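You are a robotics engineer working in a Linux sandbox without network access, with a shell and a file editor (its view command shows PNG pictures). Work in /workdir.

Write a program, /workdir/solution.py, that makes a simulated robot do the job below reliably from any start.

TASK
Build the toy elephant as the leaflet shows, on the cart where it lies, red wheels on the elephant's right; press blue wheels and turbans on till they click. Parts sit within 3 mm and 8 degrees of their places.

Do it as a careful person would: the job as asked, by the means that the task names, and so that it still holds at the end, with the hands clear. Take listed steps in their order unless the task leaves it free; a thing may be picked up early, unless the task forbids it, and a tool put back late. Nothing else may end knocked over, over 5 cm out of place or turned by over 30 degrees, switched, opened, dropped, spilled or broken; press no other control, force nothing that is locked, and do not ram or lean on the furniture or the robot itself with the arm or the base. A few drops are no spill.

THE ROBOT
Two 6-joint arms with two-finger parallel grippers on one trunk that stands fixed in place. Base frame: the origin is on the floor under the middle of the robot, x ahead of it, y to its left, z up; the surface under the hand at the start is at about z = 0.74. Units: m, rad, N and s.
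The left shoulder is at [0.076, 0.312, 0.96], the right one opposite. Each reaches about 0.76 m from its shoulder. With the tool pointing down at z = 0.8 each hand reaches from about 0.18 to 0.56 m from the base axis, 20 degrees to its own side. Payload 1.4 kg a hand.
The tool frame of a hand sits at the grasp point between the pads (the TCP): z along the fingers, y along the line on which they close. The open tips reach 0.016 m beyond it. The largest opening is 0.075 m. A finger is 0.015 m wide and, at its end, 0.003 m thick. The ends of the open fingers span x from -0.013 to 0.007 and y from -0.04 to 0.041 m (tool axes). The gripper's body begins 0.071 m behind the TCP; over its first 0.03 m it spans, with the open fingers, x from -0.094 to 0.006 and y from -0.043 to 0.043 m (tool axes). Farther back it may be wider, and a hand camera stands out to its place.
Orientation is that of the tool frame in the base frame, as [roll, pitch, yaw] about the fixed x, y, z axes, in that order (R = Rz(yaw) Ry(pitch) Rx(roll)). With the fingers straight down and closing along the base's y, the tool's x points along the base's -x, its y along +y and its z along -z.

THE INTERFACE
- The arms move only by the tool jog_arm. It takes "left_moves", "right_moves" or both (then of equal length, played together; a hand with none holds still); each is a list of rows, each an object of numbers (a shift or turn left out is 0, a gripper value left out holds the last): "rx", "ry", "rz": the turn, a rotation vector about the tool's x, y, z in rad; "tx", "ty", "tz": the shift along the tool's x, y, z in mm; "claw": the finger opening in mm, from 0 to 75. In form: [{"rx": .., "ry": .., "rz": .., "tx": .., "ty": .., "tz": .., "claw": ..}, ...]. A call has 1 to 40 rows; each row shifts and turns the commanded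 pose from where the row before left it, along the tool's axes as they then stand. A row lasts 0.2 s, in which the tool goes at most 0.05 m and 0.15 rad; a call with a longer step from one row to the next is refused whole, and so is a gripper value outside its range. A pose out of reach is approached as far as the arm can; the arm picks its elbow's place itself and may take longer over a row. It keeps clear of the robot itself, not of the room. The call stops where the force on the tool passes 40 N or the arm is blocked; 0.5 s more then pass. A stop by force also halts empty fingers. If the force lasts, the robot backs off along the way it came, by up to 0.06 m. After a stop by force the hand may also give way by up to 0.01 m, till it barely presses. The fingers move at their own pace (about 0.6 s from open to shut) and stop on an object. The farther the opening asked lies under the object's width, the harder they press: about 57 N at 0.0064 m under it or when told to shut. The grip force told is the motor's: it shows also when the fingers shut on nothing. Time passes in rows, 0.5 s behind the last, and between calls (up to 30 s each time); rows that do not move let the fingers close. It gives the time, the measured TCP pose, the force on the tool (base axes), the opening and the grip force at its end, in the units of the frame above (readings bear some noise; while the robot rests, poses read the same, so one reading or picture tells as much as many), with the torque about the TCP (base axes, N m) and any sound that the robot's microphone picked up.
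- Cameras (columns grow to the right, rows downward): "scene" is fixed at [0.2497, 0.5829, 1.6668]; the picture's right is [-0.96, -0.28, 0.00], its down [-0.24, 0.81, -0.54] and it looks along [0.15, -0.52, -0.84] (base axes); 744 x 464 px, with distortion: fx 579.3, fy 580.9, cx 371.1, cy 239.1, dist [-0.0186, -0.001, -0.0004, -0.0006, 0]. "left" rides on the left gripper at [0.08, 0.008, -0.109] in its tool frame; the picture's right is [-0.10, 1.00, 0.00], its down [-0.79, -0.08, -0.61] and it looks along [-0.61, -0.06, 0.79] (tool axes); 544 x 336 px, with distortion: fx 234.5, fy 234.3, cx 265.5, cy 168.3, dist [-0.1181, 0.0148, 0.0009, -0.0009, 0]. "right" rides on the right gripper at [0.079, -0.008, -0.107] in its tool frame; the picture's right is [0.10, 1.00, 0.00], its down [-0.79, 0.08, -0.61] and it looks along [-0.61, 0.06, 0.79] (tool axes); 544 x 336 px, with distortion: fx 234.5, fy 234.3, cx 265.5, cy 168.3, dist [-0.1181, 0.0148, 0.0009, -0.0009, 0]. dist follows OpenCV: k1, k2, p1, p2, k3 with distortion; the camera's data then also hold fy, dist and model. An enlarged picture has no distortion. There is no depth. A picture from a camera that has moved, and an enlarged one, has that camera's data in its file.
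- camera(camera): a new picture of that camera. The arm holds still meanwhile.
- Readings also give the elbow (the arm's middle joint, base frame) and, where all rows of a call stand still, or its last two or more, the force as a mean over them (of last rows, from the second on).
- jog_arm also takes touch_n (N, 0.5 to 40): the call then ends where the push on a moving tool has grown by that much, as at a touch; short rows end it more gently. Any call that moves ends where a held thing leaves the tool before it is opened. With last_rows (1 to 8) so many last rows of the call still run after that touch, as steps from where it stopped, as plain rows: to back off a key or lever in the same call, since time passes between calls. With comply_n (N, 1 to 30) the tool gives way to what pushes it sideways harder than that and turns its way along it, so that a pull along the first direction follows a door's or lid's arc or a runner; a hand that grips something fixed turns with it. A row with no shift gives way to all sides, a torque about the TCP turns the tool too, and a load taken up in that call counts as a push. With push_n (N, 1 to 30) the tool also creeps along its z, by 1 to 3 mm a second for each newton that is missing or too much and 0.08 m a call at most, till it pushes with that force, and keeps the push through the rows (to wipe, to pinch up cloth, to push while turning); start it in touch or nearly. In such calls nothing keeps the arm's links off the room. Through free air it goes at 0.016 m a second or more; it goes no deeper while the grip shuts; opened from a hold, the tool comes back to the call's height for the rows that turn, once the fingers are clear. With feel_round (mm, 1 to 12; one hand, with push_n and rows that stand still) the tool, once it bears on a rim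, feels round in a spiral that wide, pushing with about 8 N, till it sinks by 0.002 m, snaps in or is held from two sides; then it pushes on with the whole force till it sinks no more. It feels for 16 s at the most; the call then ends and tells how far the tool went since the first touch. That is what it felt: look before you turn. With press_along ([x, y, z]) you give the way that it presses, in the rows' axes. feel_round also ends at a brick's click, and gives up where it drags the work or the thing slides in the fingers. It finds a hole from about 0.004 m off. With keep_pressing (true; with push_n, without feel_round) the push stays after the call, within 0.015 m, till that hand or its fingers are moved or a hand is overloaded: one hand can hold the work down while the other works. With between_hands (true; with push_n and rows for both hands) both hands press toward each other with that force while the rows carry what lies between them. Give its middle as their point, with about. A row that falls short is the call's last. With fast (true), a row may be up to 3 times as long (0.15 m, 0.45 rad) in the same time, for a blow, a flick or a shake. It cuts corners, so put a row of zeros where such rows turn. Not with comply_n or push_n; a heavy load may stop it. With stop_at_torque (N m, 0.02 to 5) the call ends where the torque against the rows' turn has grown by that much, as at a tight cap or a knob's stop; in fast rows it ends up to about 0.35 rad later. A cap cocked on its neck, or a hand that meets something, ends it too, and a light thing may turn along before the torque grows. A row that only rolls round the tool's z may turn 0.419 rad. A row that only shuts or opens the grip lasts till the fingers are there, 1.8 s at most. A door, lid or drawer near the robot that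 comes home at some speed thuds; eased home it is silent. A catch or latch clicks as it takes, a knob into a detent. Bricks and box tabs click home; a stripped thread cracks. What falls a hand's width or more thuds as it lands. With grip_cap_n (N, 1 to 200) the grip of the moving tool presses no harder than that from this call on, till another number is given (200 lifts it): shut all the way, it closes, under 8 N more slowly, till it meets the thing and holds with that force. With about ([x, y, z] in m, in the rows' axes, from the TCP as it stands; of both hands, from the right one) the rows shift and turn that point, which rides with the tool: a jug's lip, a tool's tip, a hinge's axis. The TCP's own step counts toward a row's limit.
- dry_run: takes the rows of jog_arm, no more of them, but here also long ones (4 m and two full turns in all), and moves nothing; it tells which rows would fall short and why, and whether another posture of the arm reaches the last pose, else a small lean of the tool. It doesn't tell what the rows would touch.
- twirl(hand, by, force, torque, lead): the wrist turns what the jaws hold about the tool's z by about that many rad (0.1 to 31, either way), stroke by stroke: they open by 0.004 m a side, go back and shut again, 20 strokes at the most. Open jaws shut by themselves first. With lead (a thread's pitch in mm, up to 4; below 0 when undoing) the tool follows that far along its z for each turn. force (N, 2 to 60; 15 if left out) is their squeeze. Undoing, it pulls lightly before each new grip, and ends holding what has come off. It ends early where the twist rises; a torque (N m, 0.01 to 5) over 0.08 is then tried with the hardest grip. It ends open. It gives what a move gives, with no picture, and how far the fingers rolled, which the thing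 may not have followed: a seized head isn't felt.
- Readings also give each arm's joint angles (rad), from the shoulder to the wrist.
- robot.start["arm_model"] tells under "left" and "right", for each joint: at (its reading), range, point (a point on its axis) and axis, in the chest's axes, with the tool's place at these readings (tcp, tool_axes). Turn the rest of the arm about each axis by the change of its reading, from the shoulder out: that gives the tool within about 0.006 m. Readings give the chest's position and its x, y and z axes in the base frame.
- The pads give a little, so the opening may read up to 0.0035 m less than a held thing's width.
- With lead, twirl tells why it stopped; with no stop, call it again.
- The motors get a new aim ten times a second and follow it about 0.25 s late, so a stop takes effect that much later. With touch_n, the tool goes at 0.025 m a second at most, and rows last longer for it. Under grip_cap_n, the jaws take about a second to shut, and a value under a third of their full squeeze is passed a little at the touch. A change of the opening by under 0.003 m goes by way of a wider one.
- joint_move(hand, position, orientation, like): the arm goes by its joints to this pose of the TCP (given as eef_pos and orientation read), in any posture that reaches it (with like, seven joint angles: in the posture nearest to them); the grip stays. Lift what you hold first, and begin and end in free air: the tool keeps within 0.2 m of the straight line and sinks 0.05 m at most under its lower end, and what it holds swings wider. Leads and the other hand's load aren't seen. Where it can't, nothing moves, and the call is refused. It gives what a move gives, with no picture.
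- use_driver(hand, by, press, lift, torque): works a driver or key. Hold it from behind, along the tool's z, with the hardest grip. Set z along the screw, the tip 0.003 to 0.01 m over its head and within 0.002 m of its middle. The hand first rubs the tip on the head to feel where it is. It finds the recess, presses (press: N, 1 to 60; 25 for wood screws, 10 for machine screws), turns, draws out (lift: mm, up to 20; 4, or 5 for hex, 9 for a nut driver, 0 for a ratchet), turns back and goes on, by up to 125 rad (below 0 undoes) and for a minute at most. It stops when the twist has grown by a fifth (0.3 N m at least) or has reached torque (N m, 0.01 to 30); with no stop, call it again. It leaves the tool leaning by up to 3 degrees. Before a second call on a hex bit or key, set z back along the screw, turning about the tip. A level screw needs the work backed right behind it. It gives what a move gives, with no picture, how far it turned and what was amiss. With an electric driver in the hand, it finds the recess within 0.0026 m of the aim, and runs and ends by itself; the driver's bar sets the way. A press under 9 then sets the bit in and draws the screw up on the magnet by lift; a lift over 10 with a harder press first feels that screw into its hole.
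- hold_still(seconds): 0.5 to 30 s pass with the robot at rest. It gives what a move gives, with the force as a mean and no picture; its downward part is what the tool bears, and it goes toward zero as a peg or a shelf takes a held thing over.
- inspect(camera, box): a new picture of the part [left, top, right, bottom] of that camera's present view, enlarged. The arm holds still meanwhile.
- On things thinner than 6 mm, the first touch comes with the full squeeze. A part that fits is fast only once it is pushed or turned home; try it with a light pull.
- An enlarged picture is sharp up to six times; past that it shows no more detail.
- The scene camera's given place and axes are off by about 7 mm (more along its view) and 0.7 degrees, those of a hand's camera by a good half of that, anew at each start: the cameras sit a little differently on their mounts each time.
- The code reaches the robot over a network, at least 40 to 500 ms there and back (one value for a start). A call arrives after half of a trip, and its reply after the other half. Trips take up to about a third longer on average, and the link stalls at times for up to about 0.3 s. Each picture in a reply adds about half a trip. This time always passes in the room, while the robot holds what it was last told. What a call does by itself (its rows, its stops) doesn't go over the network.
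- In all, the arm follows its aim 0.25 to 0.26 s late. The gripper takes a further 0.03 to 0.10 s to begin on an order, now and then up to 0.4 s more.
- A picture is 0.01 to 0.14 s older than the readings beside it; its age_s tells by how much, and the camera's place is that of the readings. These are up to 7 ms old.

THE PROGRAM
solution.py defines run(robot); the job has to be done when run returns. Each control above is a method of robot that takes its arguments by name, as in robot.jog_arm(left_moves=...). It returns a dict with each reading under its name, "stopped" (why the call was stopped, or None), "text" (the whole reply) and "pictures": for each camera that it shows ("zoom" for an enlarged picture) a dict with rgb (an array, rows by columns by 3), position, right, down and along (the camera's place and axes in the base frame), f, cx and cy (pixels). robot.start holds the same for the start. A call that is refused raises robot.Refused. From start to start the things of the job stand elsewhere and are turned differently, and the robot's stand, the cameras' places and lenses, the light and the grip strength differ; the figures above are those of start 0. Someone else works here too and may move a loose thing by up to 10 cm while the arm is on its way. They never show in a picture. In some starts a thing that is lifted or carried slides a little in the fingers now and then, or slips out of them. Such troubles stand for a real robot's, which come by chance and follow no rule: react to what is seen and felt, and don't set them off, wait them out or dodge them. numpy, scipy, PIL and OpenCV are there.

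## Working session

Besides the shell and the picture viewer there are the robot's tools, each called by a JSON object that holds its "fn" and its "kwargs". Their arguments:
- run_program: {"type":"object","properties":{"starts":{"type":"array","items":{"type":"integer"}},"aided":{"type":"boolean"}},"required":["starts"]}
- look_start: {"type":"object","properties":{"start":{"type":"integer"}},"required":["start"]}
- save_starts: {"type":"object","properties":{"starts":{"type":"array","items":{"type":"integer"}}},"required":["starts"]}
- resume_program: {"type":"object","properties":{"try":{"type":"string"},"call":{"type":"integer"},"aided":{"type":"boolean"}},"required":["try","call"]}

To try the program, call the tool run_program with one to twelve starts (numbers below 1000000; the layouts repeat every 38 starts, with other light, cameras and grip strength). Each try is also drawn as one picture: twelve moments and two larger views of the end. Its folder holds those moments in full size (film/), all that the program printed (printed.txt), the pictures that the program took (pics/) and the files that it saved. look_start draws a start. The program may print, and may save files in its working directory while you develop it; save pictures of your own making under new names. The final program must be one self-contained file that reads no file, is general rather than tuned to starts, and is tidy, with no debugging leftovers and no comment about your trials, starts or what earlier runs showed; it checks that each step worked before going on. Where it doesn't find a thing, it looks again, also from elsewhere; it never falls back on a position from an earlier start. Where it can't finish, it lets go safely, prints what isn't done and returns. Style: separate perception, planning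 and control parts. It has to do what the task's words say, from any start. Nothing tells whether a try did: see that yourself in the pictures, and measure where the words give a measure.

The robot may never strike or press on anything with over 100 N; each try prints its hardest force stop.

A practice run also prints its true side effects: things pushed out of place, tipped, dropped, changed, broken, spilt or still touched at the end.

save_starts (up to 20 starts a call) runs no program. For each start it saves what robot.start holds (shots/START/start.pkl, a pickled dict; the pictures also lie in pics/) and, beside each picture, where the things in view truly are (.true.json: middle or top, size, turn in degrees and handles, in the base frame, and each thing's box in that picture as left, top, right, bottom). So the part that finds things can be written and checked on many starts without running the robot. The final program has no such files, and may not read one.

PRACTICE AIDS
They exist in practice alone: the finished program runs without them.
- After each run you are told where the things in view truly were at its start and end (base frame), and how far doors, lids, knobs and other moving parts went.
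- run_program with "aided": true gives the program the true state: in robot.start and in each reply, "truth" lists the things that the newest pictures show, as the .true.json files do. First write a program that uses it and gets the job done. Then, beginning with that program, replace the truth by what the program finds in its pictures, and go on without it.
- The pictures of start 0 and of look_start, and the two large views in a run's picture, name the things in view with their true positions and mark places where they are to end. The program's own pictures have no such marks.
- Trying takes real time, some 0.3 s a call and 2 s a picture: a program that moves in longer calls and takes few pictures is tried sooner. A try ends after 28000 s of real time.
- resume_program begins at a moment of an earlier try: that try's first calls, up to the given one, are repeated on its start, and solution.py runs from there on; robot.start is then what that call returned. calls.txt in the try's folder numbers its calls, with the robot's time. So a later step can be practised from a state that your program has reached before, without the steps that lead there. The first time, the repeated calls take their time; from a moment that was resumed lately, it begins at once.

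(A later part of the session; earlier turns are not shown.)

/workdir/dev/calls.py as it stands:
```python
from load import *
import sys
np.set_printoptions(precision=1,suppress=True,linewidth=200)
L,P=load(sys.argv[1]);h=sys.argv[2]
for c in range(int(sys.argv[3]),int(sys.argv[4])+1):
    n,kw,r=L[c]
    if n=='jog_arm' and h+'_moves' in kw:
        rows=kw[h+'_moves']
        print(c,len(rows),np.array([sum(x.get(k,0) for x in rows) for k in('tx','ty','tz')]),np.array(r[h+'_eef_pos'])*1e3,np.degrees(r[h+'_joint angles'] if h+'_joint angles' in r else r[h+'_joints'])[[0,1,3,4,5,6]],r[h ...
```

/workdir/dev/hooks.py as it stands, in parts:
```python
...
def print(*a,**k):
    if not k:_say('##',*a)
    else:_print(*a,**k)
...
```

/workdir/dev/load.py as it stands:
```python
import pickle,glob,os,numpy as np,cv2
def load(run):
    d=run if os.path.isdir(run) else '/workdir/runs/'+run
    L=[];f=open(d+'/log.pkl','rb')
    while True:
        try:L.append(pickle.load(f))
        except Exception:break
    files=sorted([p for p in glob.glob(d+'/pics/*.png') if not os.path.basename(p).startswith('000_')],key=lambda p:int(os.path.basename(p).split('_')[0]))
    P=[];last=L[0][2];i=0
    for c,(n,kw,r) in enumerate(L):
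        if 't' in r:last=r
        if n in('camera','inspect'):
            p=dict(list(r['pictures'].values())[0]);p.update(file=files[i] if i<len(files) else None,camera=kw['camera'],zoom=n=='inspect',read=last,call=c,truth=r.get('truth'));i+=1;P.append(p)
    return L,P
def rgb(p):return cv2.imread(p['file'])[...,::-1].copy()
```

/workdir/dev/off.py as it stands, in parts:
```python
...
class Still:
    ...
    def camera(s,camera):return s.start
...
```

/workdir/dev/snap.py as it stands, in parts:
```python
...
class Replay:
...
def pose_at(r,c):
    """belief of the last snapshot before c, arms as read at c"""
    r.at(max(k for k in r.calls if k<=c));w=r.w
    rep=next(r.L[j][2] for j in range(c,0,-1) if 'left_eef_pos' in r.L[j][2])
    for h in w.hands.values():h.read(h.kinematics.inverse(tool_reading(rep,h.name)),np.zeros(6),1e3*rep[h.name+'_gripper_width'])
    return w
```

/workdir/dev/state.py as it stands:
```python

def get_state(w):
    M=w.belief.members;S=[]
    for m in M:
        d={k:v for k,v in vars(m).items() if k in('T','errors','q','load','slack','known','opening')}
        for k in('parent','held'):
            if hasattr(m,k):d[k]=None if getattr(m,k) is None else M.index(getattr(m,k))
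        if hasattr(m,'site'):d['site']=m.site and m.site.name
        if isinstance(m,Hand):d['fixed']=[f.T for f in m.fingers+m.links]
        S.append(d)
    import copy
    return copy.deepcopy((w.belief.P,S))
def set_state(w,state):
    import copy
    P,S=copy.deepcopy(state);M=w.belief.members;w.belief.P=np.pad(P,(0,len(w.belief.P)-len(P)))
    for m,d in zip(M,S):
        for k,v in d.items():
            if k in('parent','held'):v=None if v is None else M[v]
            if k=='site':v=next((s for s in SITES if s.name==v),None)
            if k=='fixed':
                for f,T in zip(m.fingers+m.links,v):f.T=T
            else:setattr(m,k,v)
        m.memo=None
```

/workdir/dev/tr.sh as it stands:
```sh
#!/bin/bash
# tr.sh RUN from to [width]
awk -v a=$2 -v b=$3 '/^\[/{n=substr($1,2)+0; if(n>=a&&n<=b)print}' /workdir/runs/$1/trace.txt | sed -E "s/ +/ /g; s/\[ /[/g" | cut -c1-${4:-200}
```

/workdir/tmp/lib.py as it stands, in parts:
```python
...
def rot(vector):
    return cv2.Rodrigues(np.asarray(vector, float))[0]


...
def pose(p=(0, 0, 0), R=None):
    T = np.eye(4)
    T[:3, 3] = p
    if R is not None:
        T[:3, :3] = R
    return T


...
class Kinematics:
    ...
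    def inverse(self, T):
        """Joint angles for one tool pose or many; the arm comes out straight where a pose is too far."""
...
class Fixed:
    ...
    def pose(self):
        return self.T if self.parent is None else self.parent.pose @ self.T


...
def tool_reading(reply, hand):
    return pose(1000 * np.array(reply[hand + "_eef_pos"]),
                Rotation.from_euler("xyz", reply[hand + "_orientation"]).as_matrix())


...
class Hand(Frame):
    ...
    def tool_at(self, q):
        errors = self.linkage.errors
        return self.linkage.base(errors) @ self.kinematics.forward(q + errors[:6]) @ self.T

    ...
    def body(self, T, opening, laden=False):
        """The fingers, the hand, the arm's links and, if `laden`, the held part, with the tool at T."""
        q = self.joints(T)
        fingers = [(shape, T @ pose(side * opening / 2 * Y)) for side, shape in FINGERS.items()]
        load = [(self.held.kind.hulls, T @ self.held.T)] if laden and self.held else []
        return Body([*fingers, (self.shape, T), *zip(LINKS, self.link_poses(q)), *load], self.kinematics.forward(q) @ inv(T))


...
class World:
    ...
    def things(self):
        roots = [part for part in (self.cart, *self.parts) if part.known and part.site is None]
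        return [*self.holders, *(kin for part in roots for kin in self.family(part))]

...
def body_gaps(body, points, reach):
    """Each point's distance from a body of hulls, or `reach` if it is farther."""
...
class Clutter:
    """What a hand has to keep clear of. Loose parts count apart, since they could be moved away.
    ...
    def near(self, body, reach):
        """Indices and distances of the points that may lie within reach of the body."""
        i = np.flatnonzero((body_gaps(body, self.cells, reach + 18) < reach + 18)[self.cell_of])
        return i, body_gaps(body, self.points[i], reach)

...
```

```bash
cd /workdir/dev && python calls.py 023_start16 right 742 750; python calls.py 023_start16 left 742 750; cat > t33.py <<'E'
from snap import *
import sys
r=Replay('023_start16')
w=pose_at(r,747);h=w.hands['right']
np.set_printoptions(precision=1,suppress=True,linewidth=200)
print(h.pose, h.camera.pose[:3,3], w.bench.pose[:3,3])
for p in w.parts:print(p.kind.name,p.centre)
for c in (744,745,748):
    n,kw,rep=r.L[c]
    if 'right_moves' not in kw:continue
    prev=next(r.L[j][2] for j in range(c-1,0,-1) if 'left_eef_pos' in r.L[j][2])
    T=tool_reading(prev,'right')
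    cl=Clutter(w,[h.held]);print(c)
    for row in [{}]+kw['right_moves']:
        T=T@pose([row.get(k,0) for k in('tx','ty','tz')],rot(np.array([row.get(k,0) for k in('rx','ry','rz')],float)))
        q=h.kinematics.inverse(T);TT=h.tool_at(q)
        b=h.body(TT,h.opening,laden=True)
        i,g=cl.near(b,60)
        k=i[g.argmin()] if len(g) else 0
        which=[round(body_gaps([x],cl.points[k:k+1],99)[0]) for x in b]
        print(TT[:3,3],TT[:3,0].round(2).tolist(),(TT@h.camera.T)[:3,3],np.degrees(q),round(g.min(initial=60),1),getattr(cl.things[cl.owners[k]],'kind',cl).name if hasattr(cl.things[cl.owners[k]],'kind') else 'holder',cl.points[k],which)
E
python t33.py
```

```text
742 9 [ -0.9  -1.2 -26.8] [ 286.3 -236.   790.4] [ 25.   12.3 139.1  28.8  88.5 -72.3] [-1.1, -0.6, -0.5] 0.0163 []
745 27 [-264.2 -190.1  -34.2] [269.4 130.8 834. ] [ 68.5  54.3  58.1  66.9  87.9 -78. ] [0.2, 2.9, 0.4] 0.0161 []
746 2 [ 0.6 -0.9 -2.2] [270.5 131.2 835.1] [ 68.4  54.7  57.2  67.6  87.9 -78.1] [1.9, 4.5, 0.5] 0.0161 []
747 1 [ 0.7 -1.  -1.1] [270.5 131.4 836. ] [ 68.4  54.9  56.7  68.   87.9 -78.1] [-1.6, -2.2, 0.3] 0.0161 []
748 23 [299.4 230.1  35.1] [ 281.2 -238.2  790. ] [ 24.2  11.1 140.5  28.5  87.3 -73.1] [1.3, 1.9, 0.6] 0.0163 []
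749 4 [ 0.6 -4.2  4.8] [ 284.4 -238.2  786.1] [ 24.   12.2 140.5  27.   87.6 -73. ] [-0.6, 0.0, -0.4] 0.0163 []
750 3 [0.  2.7 6.1] [ 283.7 -238.2  780.8] [ 24.1  13.2 140.9  25.7  87.5 -73. ] [0.2, 0.1, 0.9] 0.0163 []
744 21 [-238.2  381.4 -179. ] [ 221.4  515.  1017.2] [-52.6  -3.7  98.9  70.6  91.5   2.9] [0.8, 0.3, 0.7] 0.0354 []
746 2 [-1.3 -1.8  0.6] [ 221.4  514.5 1017.2] [-52.6  -3.6  98.9  70.7  91.6   2.9] [-0.3, -0.3, -1.1] 0.0354 []
[[  0.9  -0.5  -0.  277.8]
 [ -0.5  -0.9  -0.  134.8]
 [  0.    0.   -1.  836.1]
 [  0.    0.    0.    1. ]] [355.7 101.8 942.7] [385.9 130.8 740.1]
axle [465.8 129.4 767.2]
axle [305.8 129.1 767.4]
wheel [465.8  91.2 767.1]
wheel [306.   90.9 767.2]
ears [336.  129.3 867.1]
parasol [390.5 129.5 943.4]
elephant [365.5 129.9 839. ]
saddle [390.5 130.2 862.2]
seat [390.5 129.5 892.9]
rider [413.1 130.  915.6]
rider [367.8 128.1 915.6]
guard [278.3 134.4 829. ]
guard [498.5 130.6 804.8]
turban [413.1 130.1 942.2]
turban [367.7 128.1 942.2]
745
[ 296.5 -234.3  794.1] [0.19, -0.98, 0.0] [ 321.8 -314.6  900.9] [ 25.   12.3 139.   28.8  88.5 -72.3] 60.0 holder [318.9 100.8 740.1] [99, 99, 99, 99, 99, 99, 99]
[ 294.6 -231.   795.7] [0.21, -0.98, 0.0] [ 321.5 -310.7  902.6] [ 26.   11.9 139.   29.4  88.5 -72.3] 60.0 holder [318.9 100.8 740.1] [99, 99, 99, 99, 99, 99, 99]
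[ 296.3 -224.7  799.1] [0.23, -0.97, 0.0] [ 324.6 -304.1  905.9] [ 27.1  11.6 138.2  30.1  88.5 -72.5] 60.0 holder [318.9 100.8 740.1] [99, 99, 99, 99, 99, 99, 99]
[ 295.3 -216.7  803. ] [0.27, -0.96, 0.0] [ 326.5 -295.1  909.7] [ 28.9  11.2 137.5  31.3  88.4 -72.8] 60.0 holder [318.9 100.8 740.1] [99, 99, 99, 99, 99, 99, 99]
[ 293.1 -205.   808.9] [0.31, -0.95, 0.0] [ 328.3 -281.8  915.6] [ 31.5  10.5 136.5  33.   88.3 -73. ] 60.0 holder [318.9 100.8 740.1] [99, 99, 99, 99, 99, 99, 99]
[ 288.3 -187.9  817.9] [0.38, -0.92, -0.0] [ 329.3 -261.9  924.4] [ 35.4   9.5 135.   35.6  88.2 -73.3] 60.0 holder [318.9 100.8 740.1] [99, 99, 99, 99, 99, 99, 99]
[ 282.  -171.2  827.1] [0.45, -0.89, -0.0] [ 328.5 -242.1  933.4] [ 39.3   8.5 133.5  38.1  88.1 -73.6] 60.0 holder [318.9 100.8 740.1] [99, 99, 99, 99, 99, 99, 99]
[ 274.1 -155.2  836.5] [0.51, -0.86, -0.0] [ 325.9 -222.5  942.7] [ 43.2   7.4 132.   40.7  87.9 -73.9] 60.0 holder [318.9 100.8 740.1] [99, 99, 99, 99, 99, 99, 99]
[ 264.8 -140.   846.1] [0.58, -0.82, -0.0] [ 321.6 -203.3  952.2] [ 47.2   6.4 130.5  43.2  87.9 -74.2] 60.0 holder [318.9 100.8 740.1] [99, 99, 99, 99, 99, 99, 99]
[ 262.4 -121.1  852.9] [0.61, -0.79, -0.0] [ 322.8 -180.7  959.1] [ 50.3   8.5 126.3  46.1  87.8 -73.6] 60.0 holder [318.9 100.8 740.1] [99, 99, 99, 99, 99, 99, 99]
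[260.8 -99.7 863.1] [0.64, -0.76, -0.0] [ 323.7 -156.7  969.3] [ 53.3  10.2 121.7  49.1  87.8 -73. ] 60.0 holder [318.9 100.8 740.1] [99, 99, 99, 99, 99, 99, 99]
[257.2 -78.5 873.2] [0.68, -0.73, -0.0] [ 322.7 -132.7  979.5] [ 56.3  11.9 117.   52.   87.8 -72.6] 60.0 holder [318.9 100.8 740.1] [99, 99, 99, 99, 99, 99, 99]
[251.7 -57.8 883.6] [0.71, -0.7, -0.0] [ 319.5 -109.   989.8] [ 59.3  13.6 112.3  55.   87.7 -72.2] 60.0 holder [318.9 100.8 740.1] [99, 99, 99, 99, 99, 99, 99]
[244.1 -37.6 893.8] [0.74, -0.67, -0.0] [ 314.2  -85.7 1000. ] [ 62.3  15.3 107.6  57.9  87.7 -71.8] 60.0 holder [318.9 100.8 740.1] [99, 99, 99, 99, 99, 99, 99]
[234.6 -18.3 904.1] [0.77, -0.64, -0.0] [ 306.8  -63.2 1010.3] [ 65.3  17.  102.9  60.9  87.7 -71.4] 60.0 holder [318.9 100.8 740.1] [99, 99, 99, 99, 99, 99, 99]
[223.3   0.1 914.4] [0.8, -0.6, -0.0] [ 297.4  -41.5 1020.6] [ 68.4  18.7  98.2  63.9  87.6 -70.9] 60.0 holder [318.9 100.8 740.1] [99, 99, 99, 99, 99, 99, 99]
[210.2  17.4 924.6] [0.83, -0.56, -0.0] [ 286.2  -20.8 1030.7] [ 71.4  20.4  93.5  66.8  87.6 -70.5] 60.0 holder [318.9 100.8 740.1] [99, 99, 99, 99, 99, 99, 99]
[195.6  33.4 934.6] [0.85, -0.53, -0.0] [ 273.2   -1.4 1040.8] [ 74.4  22.1  88.8  69.8  87.6 -70.1] 60.0 holder [318.9 100.8 740.1] [99, 99, 99, 99, 99, 99, 99]
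[190.3  50.4 936.3] [0.87, -0.5, -0.0] [ 269.1   18.1 1042.5] [ 75.9  25.2  84.1  71.4  87.5 -70.4] 60.0 holder [318.9 100.8 740.1] [99, 99, 99, 99, 99, 99, 99]
[207.6  71.4 921.2] [0.87, -0.5, -0.01] [ 286.1   38.2 1027.2] [ 74.2  30.7  79.3  70.2  87.6 -72.1] 60.0 holder [318.9 100.8 740.1] [99, 99, 99, 99, 99, 99, 99]
[223.1  89.3 904.3] [0.87, -0.5, -0.01] [ 301.6   55.9 1010.3] [ 72.9  36.3  74.4  69.4  87.6 -73.5] 60.0 elephant [293.1 115.7 865. ] [52, 63, 99, 99, 99, 99, 66]
[239.1 105.3 885.2] [0.87, -0.5, -0.01] [317.5  71.7 991.2] [ 71.5  41.8  69.6  68.6  87.6 -74.8] 33.3 elephant [293.1 124.  865. ] [33, 50, 81, 99, 99, 99, 48]
[252.7 117.1 867.9] [0.87, -0.5, -0.01] [331.   83.4 973.9] [ 70.4  46.5  65.5  67.9  87.6 -76. ] 21.5 elephant [293.1 129.6 865. ] [22, 39, 64, 99, 99, 99, 33]
[262.2 124.3 855.1] [0.87, -0.5, -0.01] [340.5  90.5 961.1] [ 69.6  49.7  62.8  67.4  87.6 -76.8] 12.7 parasol [375.5 106.  962. ] [99, 99, 13, 99, 99, 99, 99]
[268.9 129.  845.9] [0.87, -0.5, -0.01] [347.2  95.1 951.9] [ 69.   52.   60.7  67.1  87.6 -77.3] 5.4 parasol [375.5 106.  962. ] [99, 99, 5, 99, 99, 99, 99]
[273.6 132.  839.3] [0.87, -0.5, -0.01] [351.8  98.1 945.2] [ 68.6  53.6  59.3  66.9  87.6 -77.7] 0.5 parasol [375.5 106.  962. ] [99, 99, 1, 99, 99, 99, 99]
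[276.8 133.9 834.5] [0.87, -0.5, -0.01] [355.  100.  940.5] [ 68.4  54.7  58.4  66.7  87.6 -78. ] -2.7 parasol [375.5 106.  962. ] [99, 99, -3, 99, 99, 99, 99]
[277.2 134.2 834. ] [0.87, -0.5, -0.01] [355.4 100.3 940. ] [ 68.3  54.8  58.3  66.7  87.6 -78. ] -3.1 parasol [375.5 106.  962. ] [99, 99, -3, 99, 99, 99, 99]
748
[278.1 136.2 840.7] [0.87, -0.5, -0.0] [355.7 102.2 947.2] [ 68.4  54.8  56.7  68.   87.9 -78.1] -4.9 parasol [375.5 106.  962. ] [99, 99, -5, 99, 99, 99, 99]
[280.1 131.3 843.6] [0.87, -0.49, -0.0] [357.6  97.1 950. ] [ 68.   53.2  59.   67.1  87.9 -78.6] -1.4 elephant [293.  143.5 864.9] [-1, 26, 40, 99, 99, 99, 15]
[280.9 123.7 846.3] [0.87, -0.49, -0.0] [358.4  89.6 952.8] [ 67.6  51.2  62.1  66.1  87.9 -79. ] -1.5 elephant [293.3 135.1 865.6] [-2, 25, 42, 99, 99, 99, 13]
[281.6 111.6 850.2] [0.87, -0.49, -0.0] [359.1  77.6 956.7] [ 66.9  48.1  66.9  64.5  88.  -79.7] -1.3 elephant [293.1 121.2 865. ] [-1, 23, 46, 99, 99, 99, 9]
[281.8  92.4 855.1] [0.87, -0.49, -0.0] [359.3  58.7 961.7] [ 66.   43.5  73.8  62.3  88.  -80.6] 9.0 elephant [305.4 115.8 886.9] [9, 39, 29, 99, 99, 99, 33]
[279.8  61.6 860.3] [0.87, -0.49, 0.0] [357.4  28.4 967. ] [ 64.6  36.7  84.1  59.   88.1 -82.1] 21.5 ears [332.5  94.5 892. ] [22, 62, 30, 99, 99, 99, 58]
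[283.1  35.1 859.8] [0.86, -0.52, 0.0] [359.8  -0.  966.5] [ 62.5  32.3  91.4  56.3  88.1 -82.5] 29.4 ears [332.5  93.3 891.6] [41, 82, 29, 99, 99, 99, 72]
[293.7  15.3 855.1] [0.82, -0.58, -0.0] [367.9 -25.2 961.6] [ 59.7  30.7  95.   54.2  88.  -81.3] 32.8 parasol [384.1 128.  992.5] [99, 99, 99, 99, 99, 33, 99]
[302.9  -4.7 850.3] [0.78, -0.63, -0.0] [374.8 -49.9 956.6] [ 56.9  29.2  98.7  52.1  87.9 -80.7] 24.4 parasol [367.  114.4 966.1] [73, 99, 87, 99, 99, 24, 99]
[310.5 -25.2 845.5] [0.74, -0.67, -0.01] [379.6 -74.9 951.5] [ 54.1  27.6 102.3  50.1  87.8 -80. ] 33.6 parasol [375.5 106.  962. ] [99, 99, 95, 99, 99, 34, 99]
[316.4 -46.  840.6] [0.7, -0.72, -0.01] [ 382.5 -100.1  946.5] [ 51.3  26.  106.   48.   87.7 -79.3] 44.5 parasol [373.  107.7 962. ] [99, 99, 99, 99, 99, 45, 99]
[320.7 -66.9 835.6] [0.65, -0.76, -0.01] [ 383.5 -125.1  941.3] [ 48.4  24.4 109.6  45.9  87.5 -78.6] 54.4 parasol [373.  107.7 962. ] [99, 99, 99, 99, 99, 54, 99]
[323.2 -87.9 830.7] [0.61, -0.8, -0.01] [ 382.5 -150.1  936.2] [ 45.6  22.8 113.2  43.8  87.4 -77.9] 60.0 holder [291.2 -39.4 740.1] [88, 88, 99, 99, 99, 99, 77]
[ 324.  -108.8  825.7] [0.56, -0.83, -0.01] [ 379.5 -174.6  931. ] [ 42.8  21.3 116.9  41.8  87.3 -77.2] 60.0 holder [331.1 -39.3 740.1] [81, 84, 99, 99, 99, 99, 84]
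[ 323.1 -129.5  820.8] [0.5, -0.86, -0.02] [ 374.6 -198.8  925.9] [ 40.   19.7 120.5  39.7  87.2 -76.5] 60.0 holder [331.1 -39.3 751.6] [86, 90, 99, 99, 99, 99, 90]
[ 320.7 -150.   815.8] [0.45, -0.89, -0.02] [ 368.  -222.4  920.7] [ 37.2  18.1 124.1  37.6  87.2 -75.8] 60.0 holder [318.9 100.8 740.1] [99, 99, 99, 99, 99, 99, 99]
[ 316.7 -169.9  810.9] [0.39, -0.92, -0.02] [ 359.5 -245.2  915.7] [ 34.4  16.5 127.8  35.6  87.1 -75.1] 60.0 holder [318.9 100.8 740.1] [99, 99, 99, 99, 99, 99, 99]
[ 311.  -189.1  805.9] [0.34, -0.94, -0.02] [ 349.2 -267.1  910.6] [ 31.6  15.  131.4  33.5  87.1 -74.4] 60.0 holder [318.9 100.8 740.1] [99, 99, 99, 99, 99, 99, 99]
[ 304.4 -206.3  801.3] [0.28, -0.96, -0.02] [ 338.2 -286.4  905.9] [ 29.   13.5 134.8  31.6  87.  -73.7] 60.0 holder [318.9 100.8 740.1] [99, 99, 99, 99, 99, 99, 99]
[ 299.1 -217.9  798.2] [0.25, -0.97, -0.02] [ 329.8 -299.3  902.7] [ 27.2  12.5 137.1  30.3  87.  -73.3] 60.0 holder [318.9 100.8 740.1] [99, 99, 99, 99, 99, 99, 99]
[ 295.  -225.8  796. ] [0.22, -0.98, -0.02] [ 323.5 -308.1  900.4] [ 26.   11.7 138.7  29.4  87.  -72.9] 60.0 holder [318.9 100.8 740.1] [99, 99, 99, 99, 99, 99, 99]
[ 292.  -231.1  794.5] [0.2, -0.98, -0.02] [ 318.8 -314.   898.9] [ 25.1  11.2 139.9  28.7  87.  -72.7] 60.0 holder [318.9 100.8 740.1] [99, 99, 99, 99, 99, 99, 99]
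[ 289.9 -234.9  793.4] [0.19, -0.98, -0.03] [ 315.6 -318.2  897.8] [ 24.5  10.9 140.7  28.3  87.  -72.6] 60.0 holder [318.9 100.8 740.1] [99, 99, 99, 99, 99, 99, 99]
[ 289.1 -236.1  793.1] [0.18, -0.98, -0.03] [ 314.5 -319.5  897.5] [ 24.3  10.8 141.   28.1  86.9 -72.5] 60.0 holder [318.9 100.8 740.1] [99, 99, 99, 99, 99, 99, 99]
```

```bash
cd /workdir && grep -n "ADVANCE\|##" runs/023_start13/trace.txt | cut -c1-160
```

```text
33:[36] ADVANCE front axle t=64 real=80 cpu=10
53:[84] ADVANCE rear axle t=131 real=168 cpu=19
65:[112] ADVANCE rear axle t=174 real=215 cpu=25
87:[164] ADVANCE front blue wheel t=255 real=306 cpu=32
314:[626] ## Setback at the front blue wheel: the hand doesn't get to its pose
320:[645] ## Setback at the front blue wheel: the hand doesn't get to its pose
326:[661] ## Setback at the front blue wheel: the hand doesn't get to its pose
332:[675] ## Setback at the front blue wheel: the hand doesn't get to its pose
348:[717] ## Stopped, since the hand doesn't get to its pose. Not done: front blue wheel, rear blue wheel, elephant, ears, saddle, seat, rear rider, front rider
```

```bash
cd /workdir && dev/tr.sh 023_start13 164 250 200; echo ...; dev/tr.sh 023_start13 610 720 200
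```

```text
[164] follow -> axle True l0.86x160 s0.84x160 / l0.87x160 s0.84x160 err[-4.1 -1.8 1.1] sd[0.23, 0.31, 0.19]
[164] inspect -> rear axle 0.34 [-0.2 -0.5 0.1] [0.7 -0. -1. ]
[164] ADVANCE front blue wheel t=255 real=306 cpu=32
[168] follow -> turban True r0.90x68 s0.89x114 l0.87x50 / r0.90x68 s0.91x113 l0.86x48 err[-3.9 -2.3 0.4] sd[0.22, 0.49, 0.11]
[168] next_carry front blue wheel <left c0.6 z[-0.0, -0.54, -0.84] x[-1. 0. -0.] at[399.4 131.9 780.1] o0> .
[168] next_carry -> <wheel 3.1 to front blue wheel>
[168] take wheel <right c0.1 z[-0.0, 0.41, -0.91] x[0. -0.9 -0.4] at[444.4 -81.5 777.9] o65>
[174] follow -> wheel True r0.83x160 l0.69x112 s0.83x160 r0.87x145 / r0.84x160 l0.68x113 s0.80x160 r0.86x148 err[-3.6 -2.1 0.2] sd[0.08, 0.14, 0.05]
[180] follow -> wheel True r0.71x160 l0.65x112 s0.75x160 / r0.72x160 l0.68x113 s0.77x160 err[-3.5 -2.1 0.2] sd[0.1, 0.19, 0.05]
[185] follow -> wheel True r0.75x160 l0.84x110 s0.79x160 / r0.74x160 l0.82x118 s0.81x160 err[-3.6 -2.1 0.3] sd[0.09, 0.19, 0.1] inhand[-4.3 0.1 11.2][0.913, 0.004, -0.408] w46.2
[185] bring <wheel 3.1 to front blue wheel>
[187] follow -> wheel True r0.74x160 / r0.73x160 err[-3.9 -1.2 0.9] sd[0.19, 0.31, 0.21] inhand[-4.2 0.1 11.1][0.914, 0.004, -0.406] w46.2
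[187] back <left c0.6 z[-0.0, -0.54, -0.84] x[-1. 0. -0.] at[399.4 131.9 780.1] o0> axle
[191] follow -> axle True l0.85x160 s0.81x160 l0.90x160 / l0.87x160 s0.80x160 l0.89x160 err[-3.4 -2.4 1.4] sd[0.1, 0.15, 0.11]
[195] insert <right c2.4 z[0.64, 0.41, -0.65] x[0.3 -0.9 -0.3] at[393.8 30.4 774.2] o52> front blue wheel <left c0.6 z[-0.0, -0.54, -0.84] x[-1. 0. -0.] at[399.4 131.9 780.1] o0>
[196] settle -> None 21.7 d=21.7 lat[-0.4 0. -0.1] F[-0.5 -1.8 0.3]
[197] settle -> None 16.7 d=16.7 lat[-0.4 0. -0. ] F[-0.4 -1.1 -0.2]
[198] follow -> wheel True r0.77x160 / r0.77x160 err[-3.4 -1.5 0.5] sd[0.19, 0.29, 0.19] inhand[-4.1 0.1 10.9][0.913, 0.005, -0.409] w46.2
[200] settle -> None 15.2 d=14.2 lat[-0.3 0. -0. ] F[1.6 0.7 0.5]
[202] stir -> None 0.0 d=7.1 lat[-1.7 0. -0. ] F[1. -1.2 0.1]
[204] stir -> None 0.0 d=6.9 lat[-1.8 0. -0.2] F[0.7 -2. 0.2]
[206] stir -> None 0.0 d=6.6 lat[-1.8 0. -0.4] F[1. -1.2 -0.6]
[208] stir -> None 0.0 d=6.7 lat[-1.6 0. -0.2] F[-0.1 -1.2 -0.7]
[210] stir -> None 0.0 d=7.0 lat[-1.7 0. -0.1] F[0.9 -1. -0.6]
[212] stir -> None 0.0 d=7.0 lat[-1.8 0. -0.5] F[1. -2.1 0.6]
[214] stir -> None 0.0 d=6.7 lat[-1.7 0. -0.3] F[0.4 -1.4 -0.4]
[216] stir -> None 0.0 d=6.7 lat[-1.8 0. -0.4] F[0.6 -1.4 -0.6]
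[218] stir -> None 0.0 d=6.9 lat[-1.7 0. -0.2] F[0.7 -1.4 0.2]
[220] stir -> None 0.0 d=6.8 lat[-1.8 0. -0.5] F[-0.8 -0.9 -0.2]
[222] stir -> None 0.0 d=6.9 lat[-1.8 0. -0.2] F[0.4 -0.9 -0.4]
[224] stir -> None 0.0 d=7.0 lat[-1.8 0. -0.3] F[-0.7 -2.1 -0.2]
[226] stir -> None 0.0 d=6.6 lat[-1.5 0. -0.4] F[-1.5 -2. -1.3]
[228] stir -> None 0.0 d=6.8 lat[-1.9 0. -0.4] F[0.1 -1. -0.7]
[230] stir -> None 0.0 d=6.7 lat[-2. 0. -0.4] F[-0.7 -2.1 0.8]
[232] stir -> None 0.0 d=6.9 lat[-1.9 0. -0.6] F[-0.7 -2.4 0.4]
[234] stir -> None 0.0 d=6.7 lat[-1.7 0. -0.2] F[0.7 -0.8 0.4]
[236] stir -> None 0.0 d=6.9 lat[-1.8 0. -0.3] F[0.1 -1.6 -0.7]
[238] stir -> None 0.0 d=6.6 lat[-2. 0. -0.4] F[1.5 -1.6 0.5]
[240] stir -> None 0.0 d=6.8 lat[-1.8 0. -0.8] F[0.1 -1.8 0.4]
[242] stir -> None 0.0 d=6.8 lat[-2. 0. -0.5] F[0.1 -0.4 0.6]
[244] stir -> None 0.0 d=6.7 lat[-1.8 0. -0.3] F[-0.3 -1.3 -0.4]
[246] stir -> None 0.0 d=6.8 lat[-1.8 0. -0.4] F[-0.4 -1.1 -0.2]
[248] stir -> None 0.0 d=7.0 lat[-2. 0. -0.5] F[-1.7 -2.2 2.6]
[250] stir -> None 0.0 d=6.5 lat[-2. 0. -0.6] F[-0.2 -2. 0.1]
...
[610] stir -> None 0.0 d=4.5 lat[-2. 0. -0.3] F[-0.3 -1.9 0.6]
[612] stir -> None 0.0 d=4.4 lat[-1.7 0. -0.3] F[-0.3 -1.8 -0.4]
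[614] stir -> None 0.0 d=4.7 lat[-1.4 0. -0.3] F[-1.7 -2.7 -0.5]
[616] stir -> None 0.0 d=4.5 lat[-1.8 0. -0.5] F[0.4 -1.8 0.3]
[618] stir -> None 0.0 d=4.7 lat[-1.8 0. -0.2] F[-0.7 -1.7 0.3]
[618] feed -> False 0.0 d=4.7 lat[-1.8 0. -0.2] F[-0.7 -1.7 0.3]
[626] ## Setback at the front blue wheel: the hand doesn't get to its pose
[630] put_back right
[631] follow -> wheel True r0.78x160 / r0.76x160 / r0.76x160 err[-3.7 -1.1 0.9] sd[0.19, 0.36, 0.21] inhand[-4.1 0. 10.9][0.914, 0.01, -0.405] w46.2
[631] bring <wheel 0.1 to [337.3 -153.7 764.5]>
[636] follow -> wheel True r0.77x160 l0.86x160 s0.83x160 / r0.78x160 l0.86x160 s0.83x160 err[-3.9 -1.9 0.4] sd[0.11, 0.22, 0.12] inhand[-4.2 0.1 11.1][0.912, 0.001, -0.409] w46.2
[636] set_down <right c0.1 z[0.21, -0.35, -0.91] x[-0.5 0.8 -0.4] at[333.1 -146.7 772.8] o65> .
[645] ## Setback at the front blue wheel: the hand doesn't get to its pose
[647] put_back right
[650] follow -> wheel True r0.78x160 l0.85x160 s0.84x160 / r0.79x160 l0.86x160 s0.83x160 / r0.79x160 l0.85x160 s0.84x160 err[-3.3 -1.5 0.6] sd[0.12, 0.24, 0.12] inhand[-4.2 0.1 10.9][0.913, -0.0, -0.4
[650] bring <wheel 0.1 to [337.5 -153.8 764.5]>
[654] follow -> wheel True r0.77x160 l0.84x160 s0.81x160 / r0.76x160 l0.84x160 s0.81x160 err[-3.9 -1.5 1.1] sd[0.11, 0.21, 0.11] inhand[-4.2 0.1 11.1][0.912, -0.0, -0.409] w46.2
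[654] set_down <right c0.1 z[0.2, -0.35, -0.91] x[-0.5 0.8 -0.4] at[333.3 -146.7 772.7] o65> .
[661] ## Setback at the front blue wheel: the hand doesn't get to its pose
[663] put_back right
[666] follow -> wheel True r0.78x160 l0.87x160 s0.84x160 / r0.78x160 l0.85x160 s0.83x160 / r0.78x160 l0.87x160 s0.84x160 err[-3.6 -2.3 0.9] sd[0.11, 0.22, 0.12] inhand[-4.1 0.1 10.9][0.913, -0.001, -0
[666] bring <wheel 0.1 to [337.4 -153.9 764.4]>
[670] follow -> wheel True r0.78x160 l0.83x160 s0.83x160 / r0.77x160 l0.84x160 s0.82x160 err[-3.8 -1.8 1.2] sd[0.1, 0.21, 0.11] inhand[-4.2 0.1 11. ][0.913, -0.002, -0.408] w46.2
[670] set_down <right c0.1 z[0.2, -0.35, -0.91] x[-0.5 0.8 -0.4] at[333.2 -146.9 772.7] o65> .
[675] ## Setback at the front blue wheel: the hand doesn't get to its pose
[677] put_back right
[680] follow -> wheel True r0.80x160 l0.87x160 s0.83x160 / r0.79x160 l0.87x160 s0.84x160 / r0.80x160 l0.86x160 s0.83x160 err[-3.5 -1.6 1. ] sd[0.11, 0.21, 0.12] inhand[-4.2 0.1 11. ][0.911, -0.002, -0
[680] bring <wheel 0.1 to [337.5 -153.9 764.4]>
[684] follow -> wheel True r0.76x160 l0.83x160 s0.83x160 / r0.76x160 l0.83x160 s0.83x160 err[-3.6 -1.6 0.2] sd[0.1, 0.2, 0.11] inhand[-4.2 0.1 11.1][0.912, -0.001, -0.41] w46.2
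[684] set_down <right c0.1 z[0.21, -0.36, -0.91] x[-0.5 0.8 -0.4] at[333.2 -146.7 772.8] o65> .
[690] put_back right
[693] follow -> wheel True r0.81x160 l0.86x160 s0.83x160 / r0.79x160 l0.85x160 s0.82x160 / r0.79x160 l0.86x160 s0.83x160 err[-3.4 -1.7 0.5] sd[0.11, 0.21, 0.12] inhand[-4.1 0.1 10.9][0.912, -0.002, -0
[693] bring <wheel 0.1 to [337.6 -153.9 764.4]>
[697] follow -> wheel True r0.77x160 l0.84x160 s0.83x160 / r0.77x160 l0.83x160 s0.83x160 err[-3.4 -1.4 0.4] sd[0.1, 0.2, 0.11] inhand[-4.1 0.1 11. ][0.913, -0.001, -0.408] w46.2
[697] set_down <right c0.1 z[0.2, -0.36, -0.91] x[-0.5 0.8 -0.4] at[333.5 -146.8 772.8] o65> .
[704] put_back right
[707] follow -> wheel True r0.80x160 l0.87x160 s0.84x160 / r0.80x160 l0.86x160 s0.83x160 / r0.80x160 l0.87x160 s0.84x160 err[-3.1 -2. 1.1] sd[0.11, 0.21, 0.12] inhand[-4.2 0.1 11. ][0.912, -0.001, -0.
[707] bring <wheel 0.1 to [337.7 -153.9 764.4]>
[711] follow -> wheel True r0.77x160 l0.83x160 s0.82x160 / r0.78x160 l0.83x160 s0.83x160 err[-3.2 -1.4 0.7] sd[0.1, 0.2, 0.11] inhand[-4.2 0.1 11. ][0.913, -0.0, -0.408] w46.2
[711] set_down <right c0.1 z[0.21, -0.36, -0.91] x[-0.5 0.8 -0.4] at[333.4 -146.7 772.7] o65> .
[717] ## Stopped, since the hand doesn't get to its pose. Not done: front blue wheel, rear blue wheel, elephant, ears, saddle, seat, rear rider, front rider, rear turban, front turban, parasol, rear g
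[717] END robot time 1902.9 cpu 69
```

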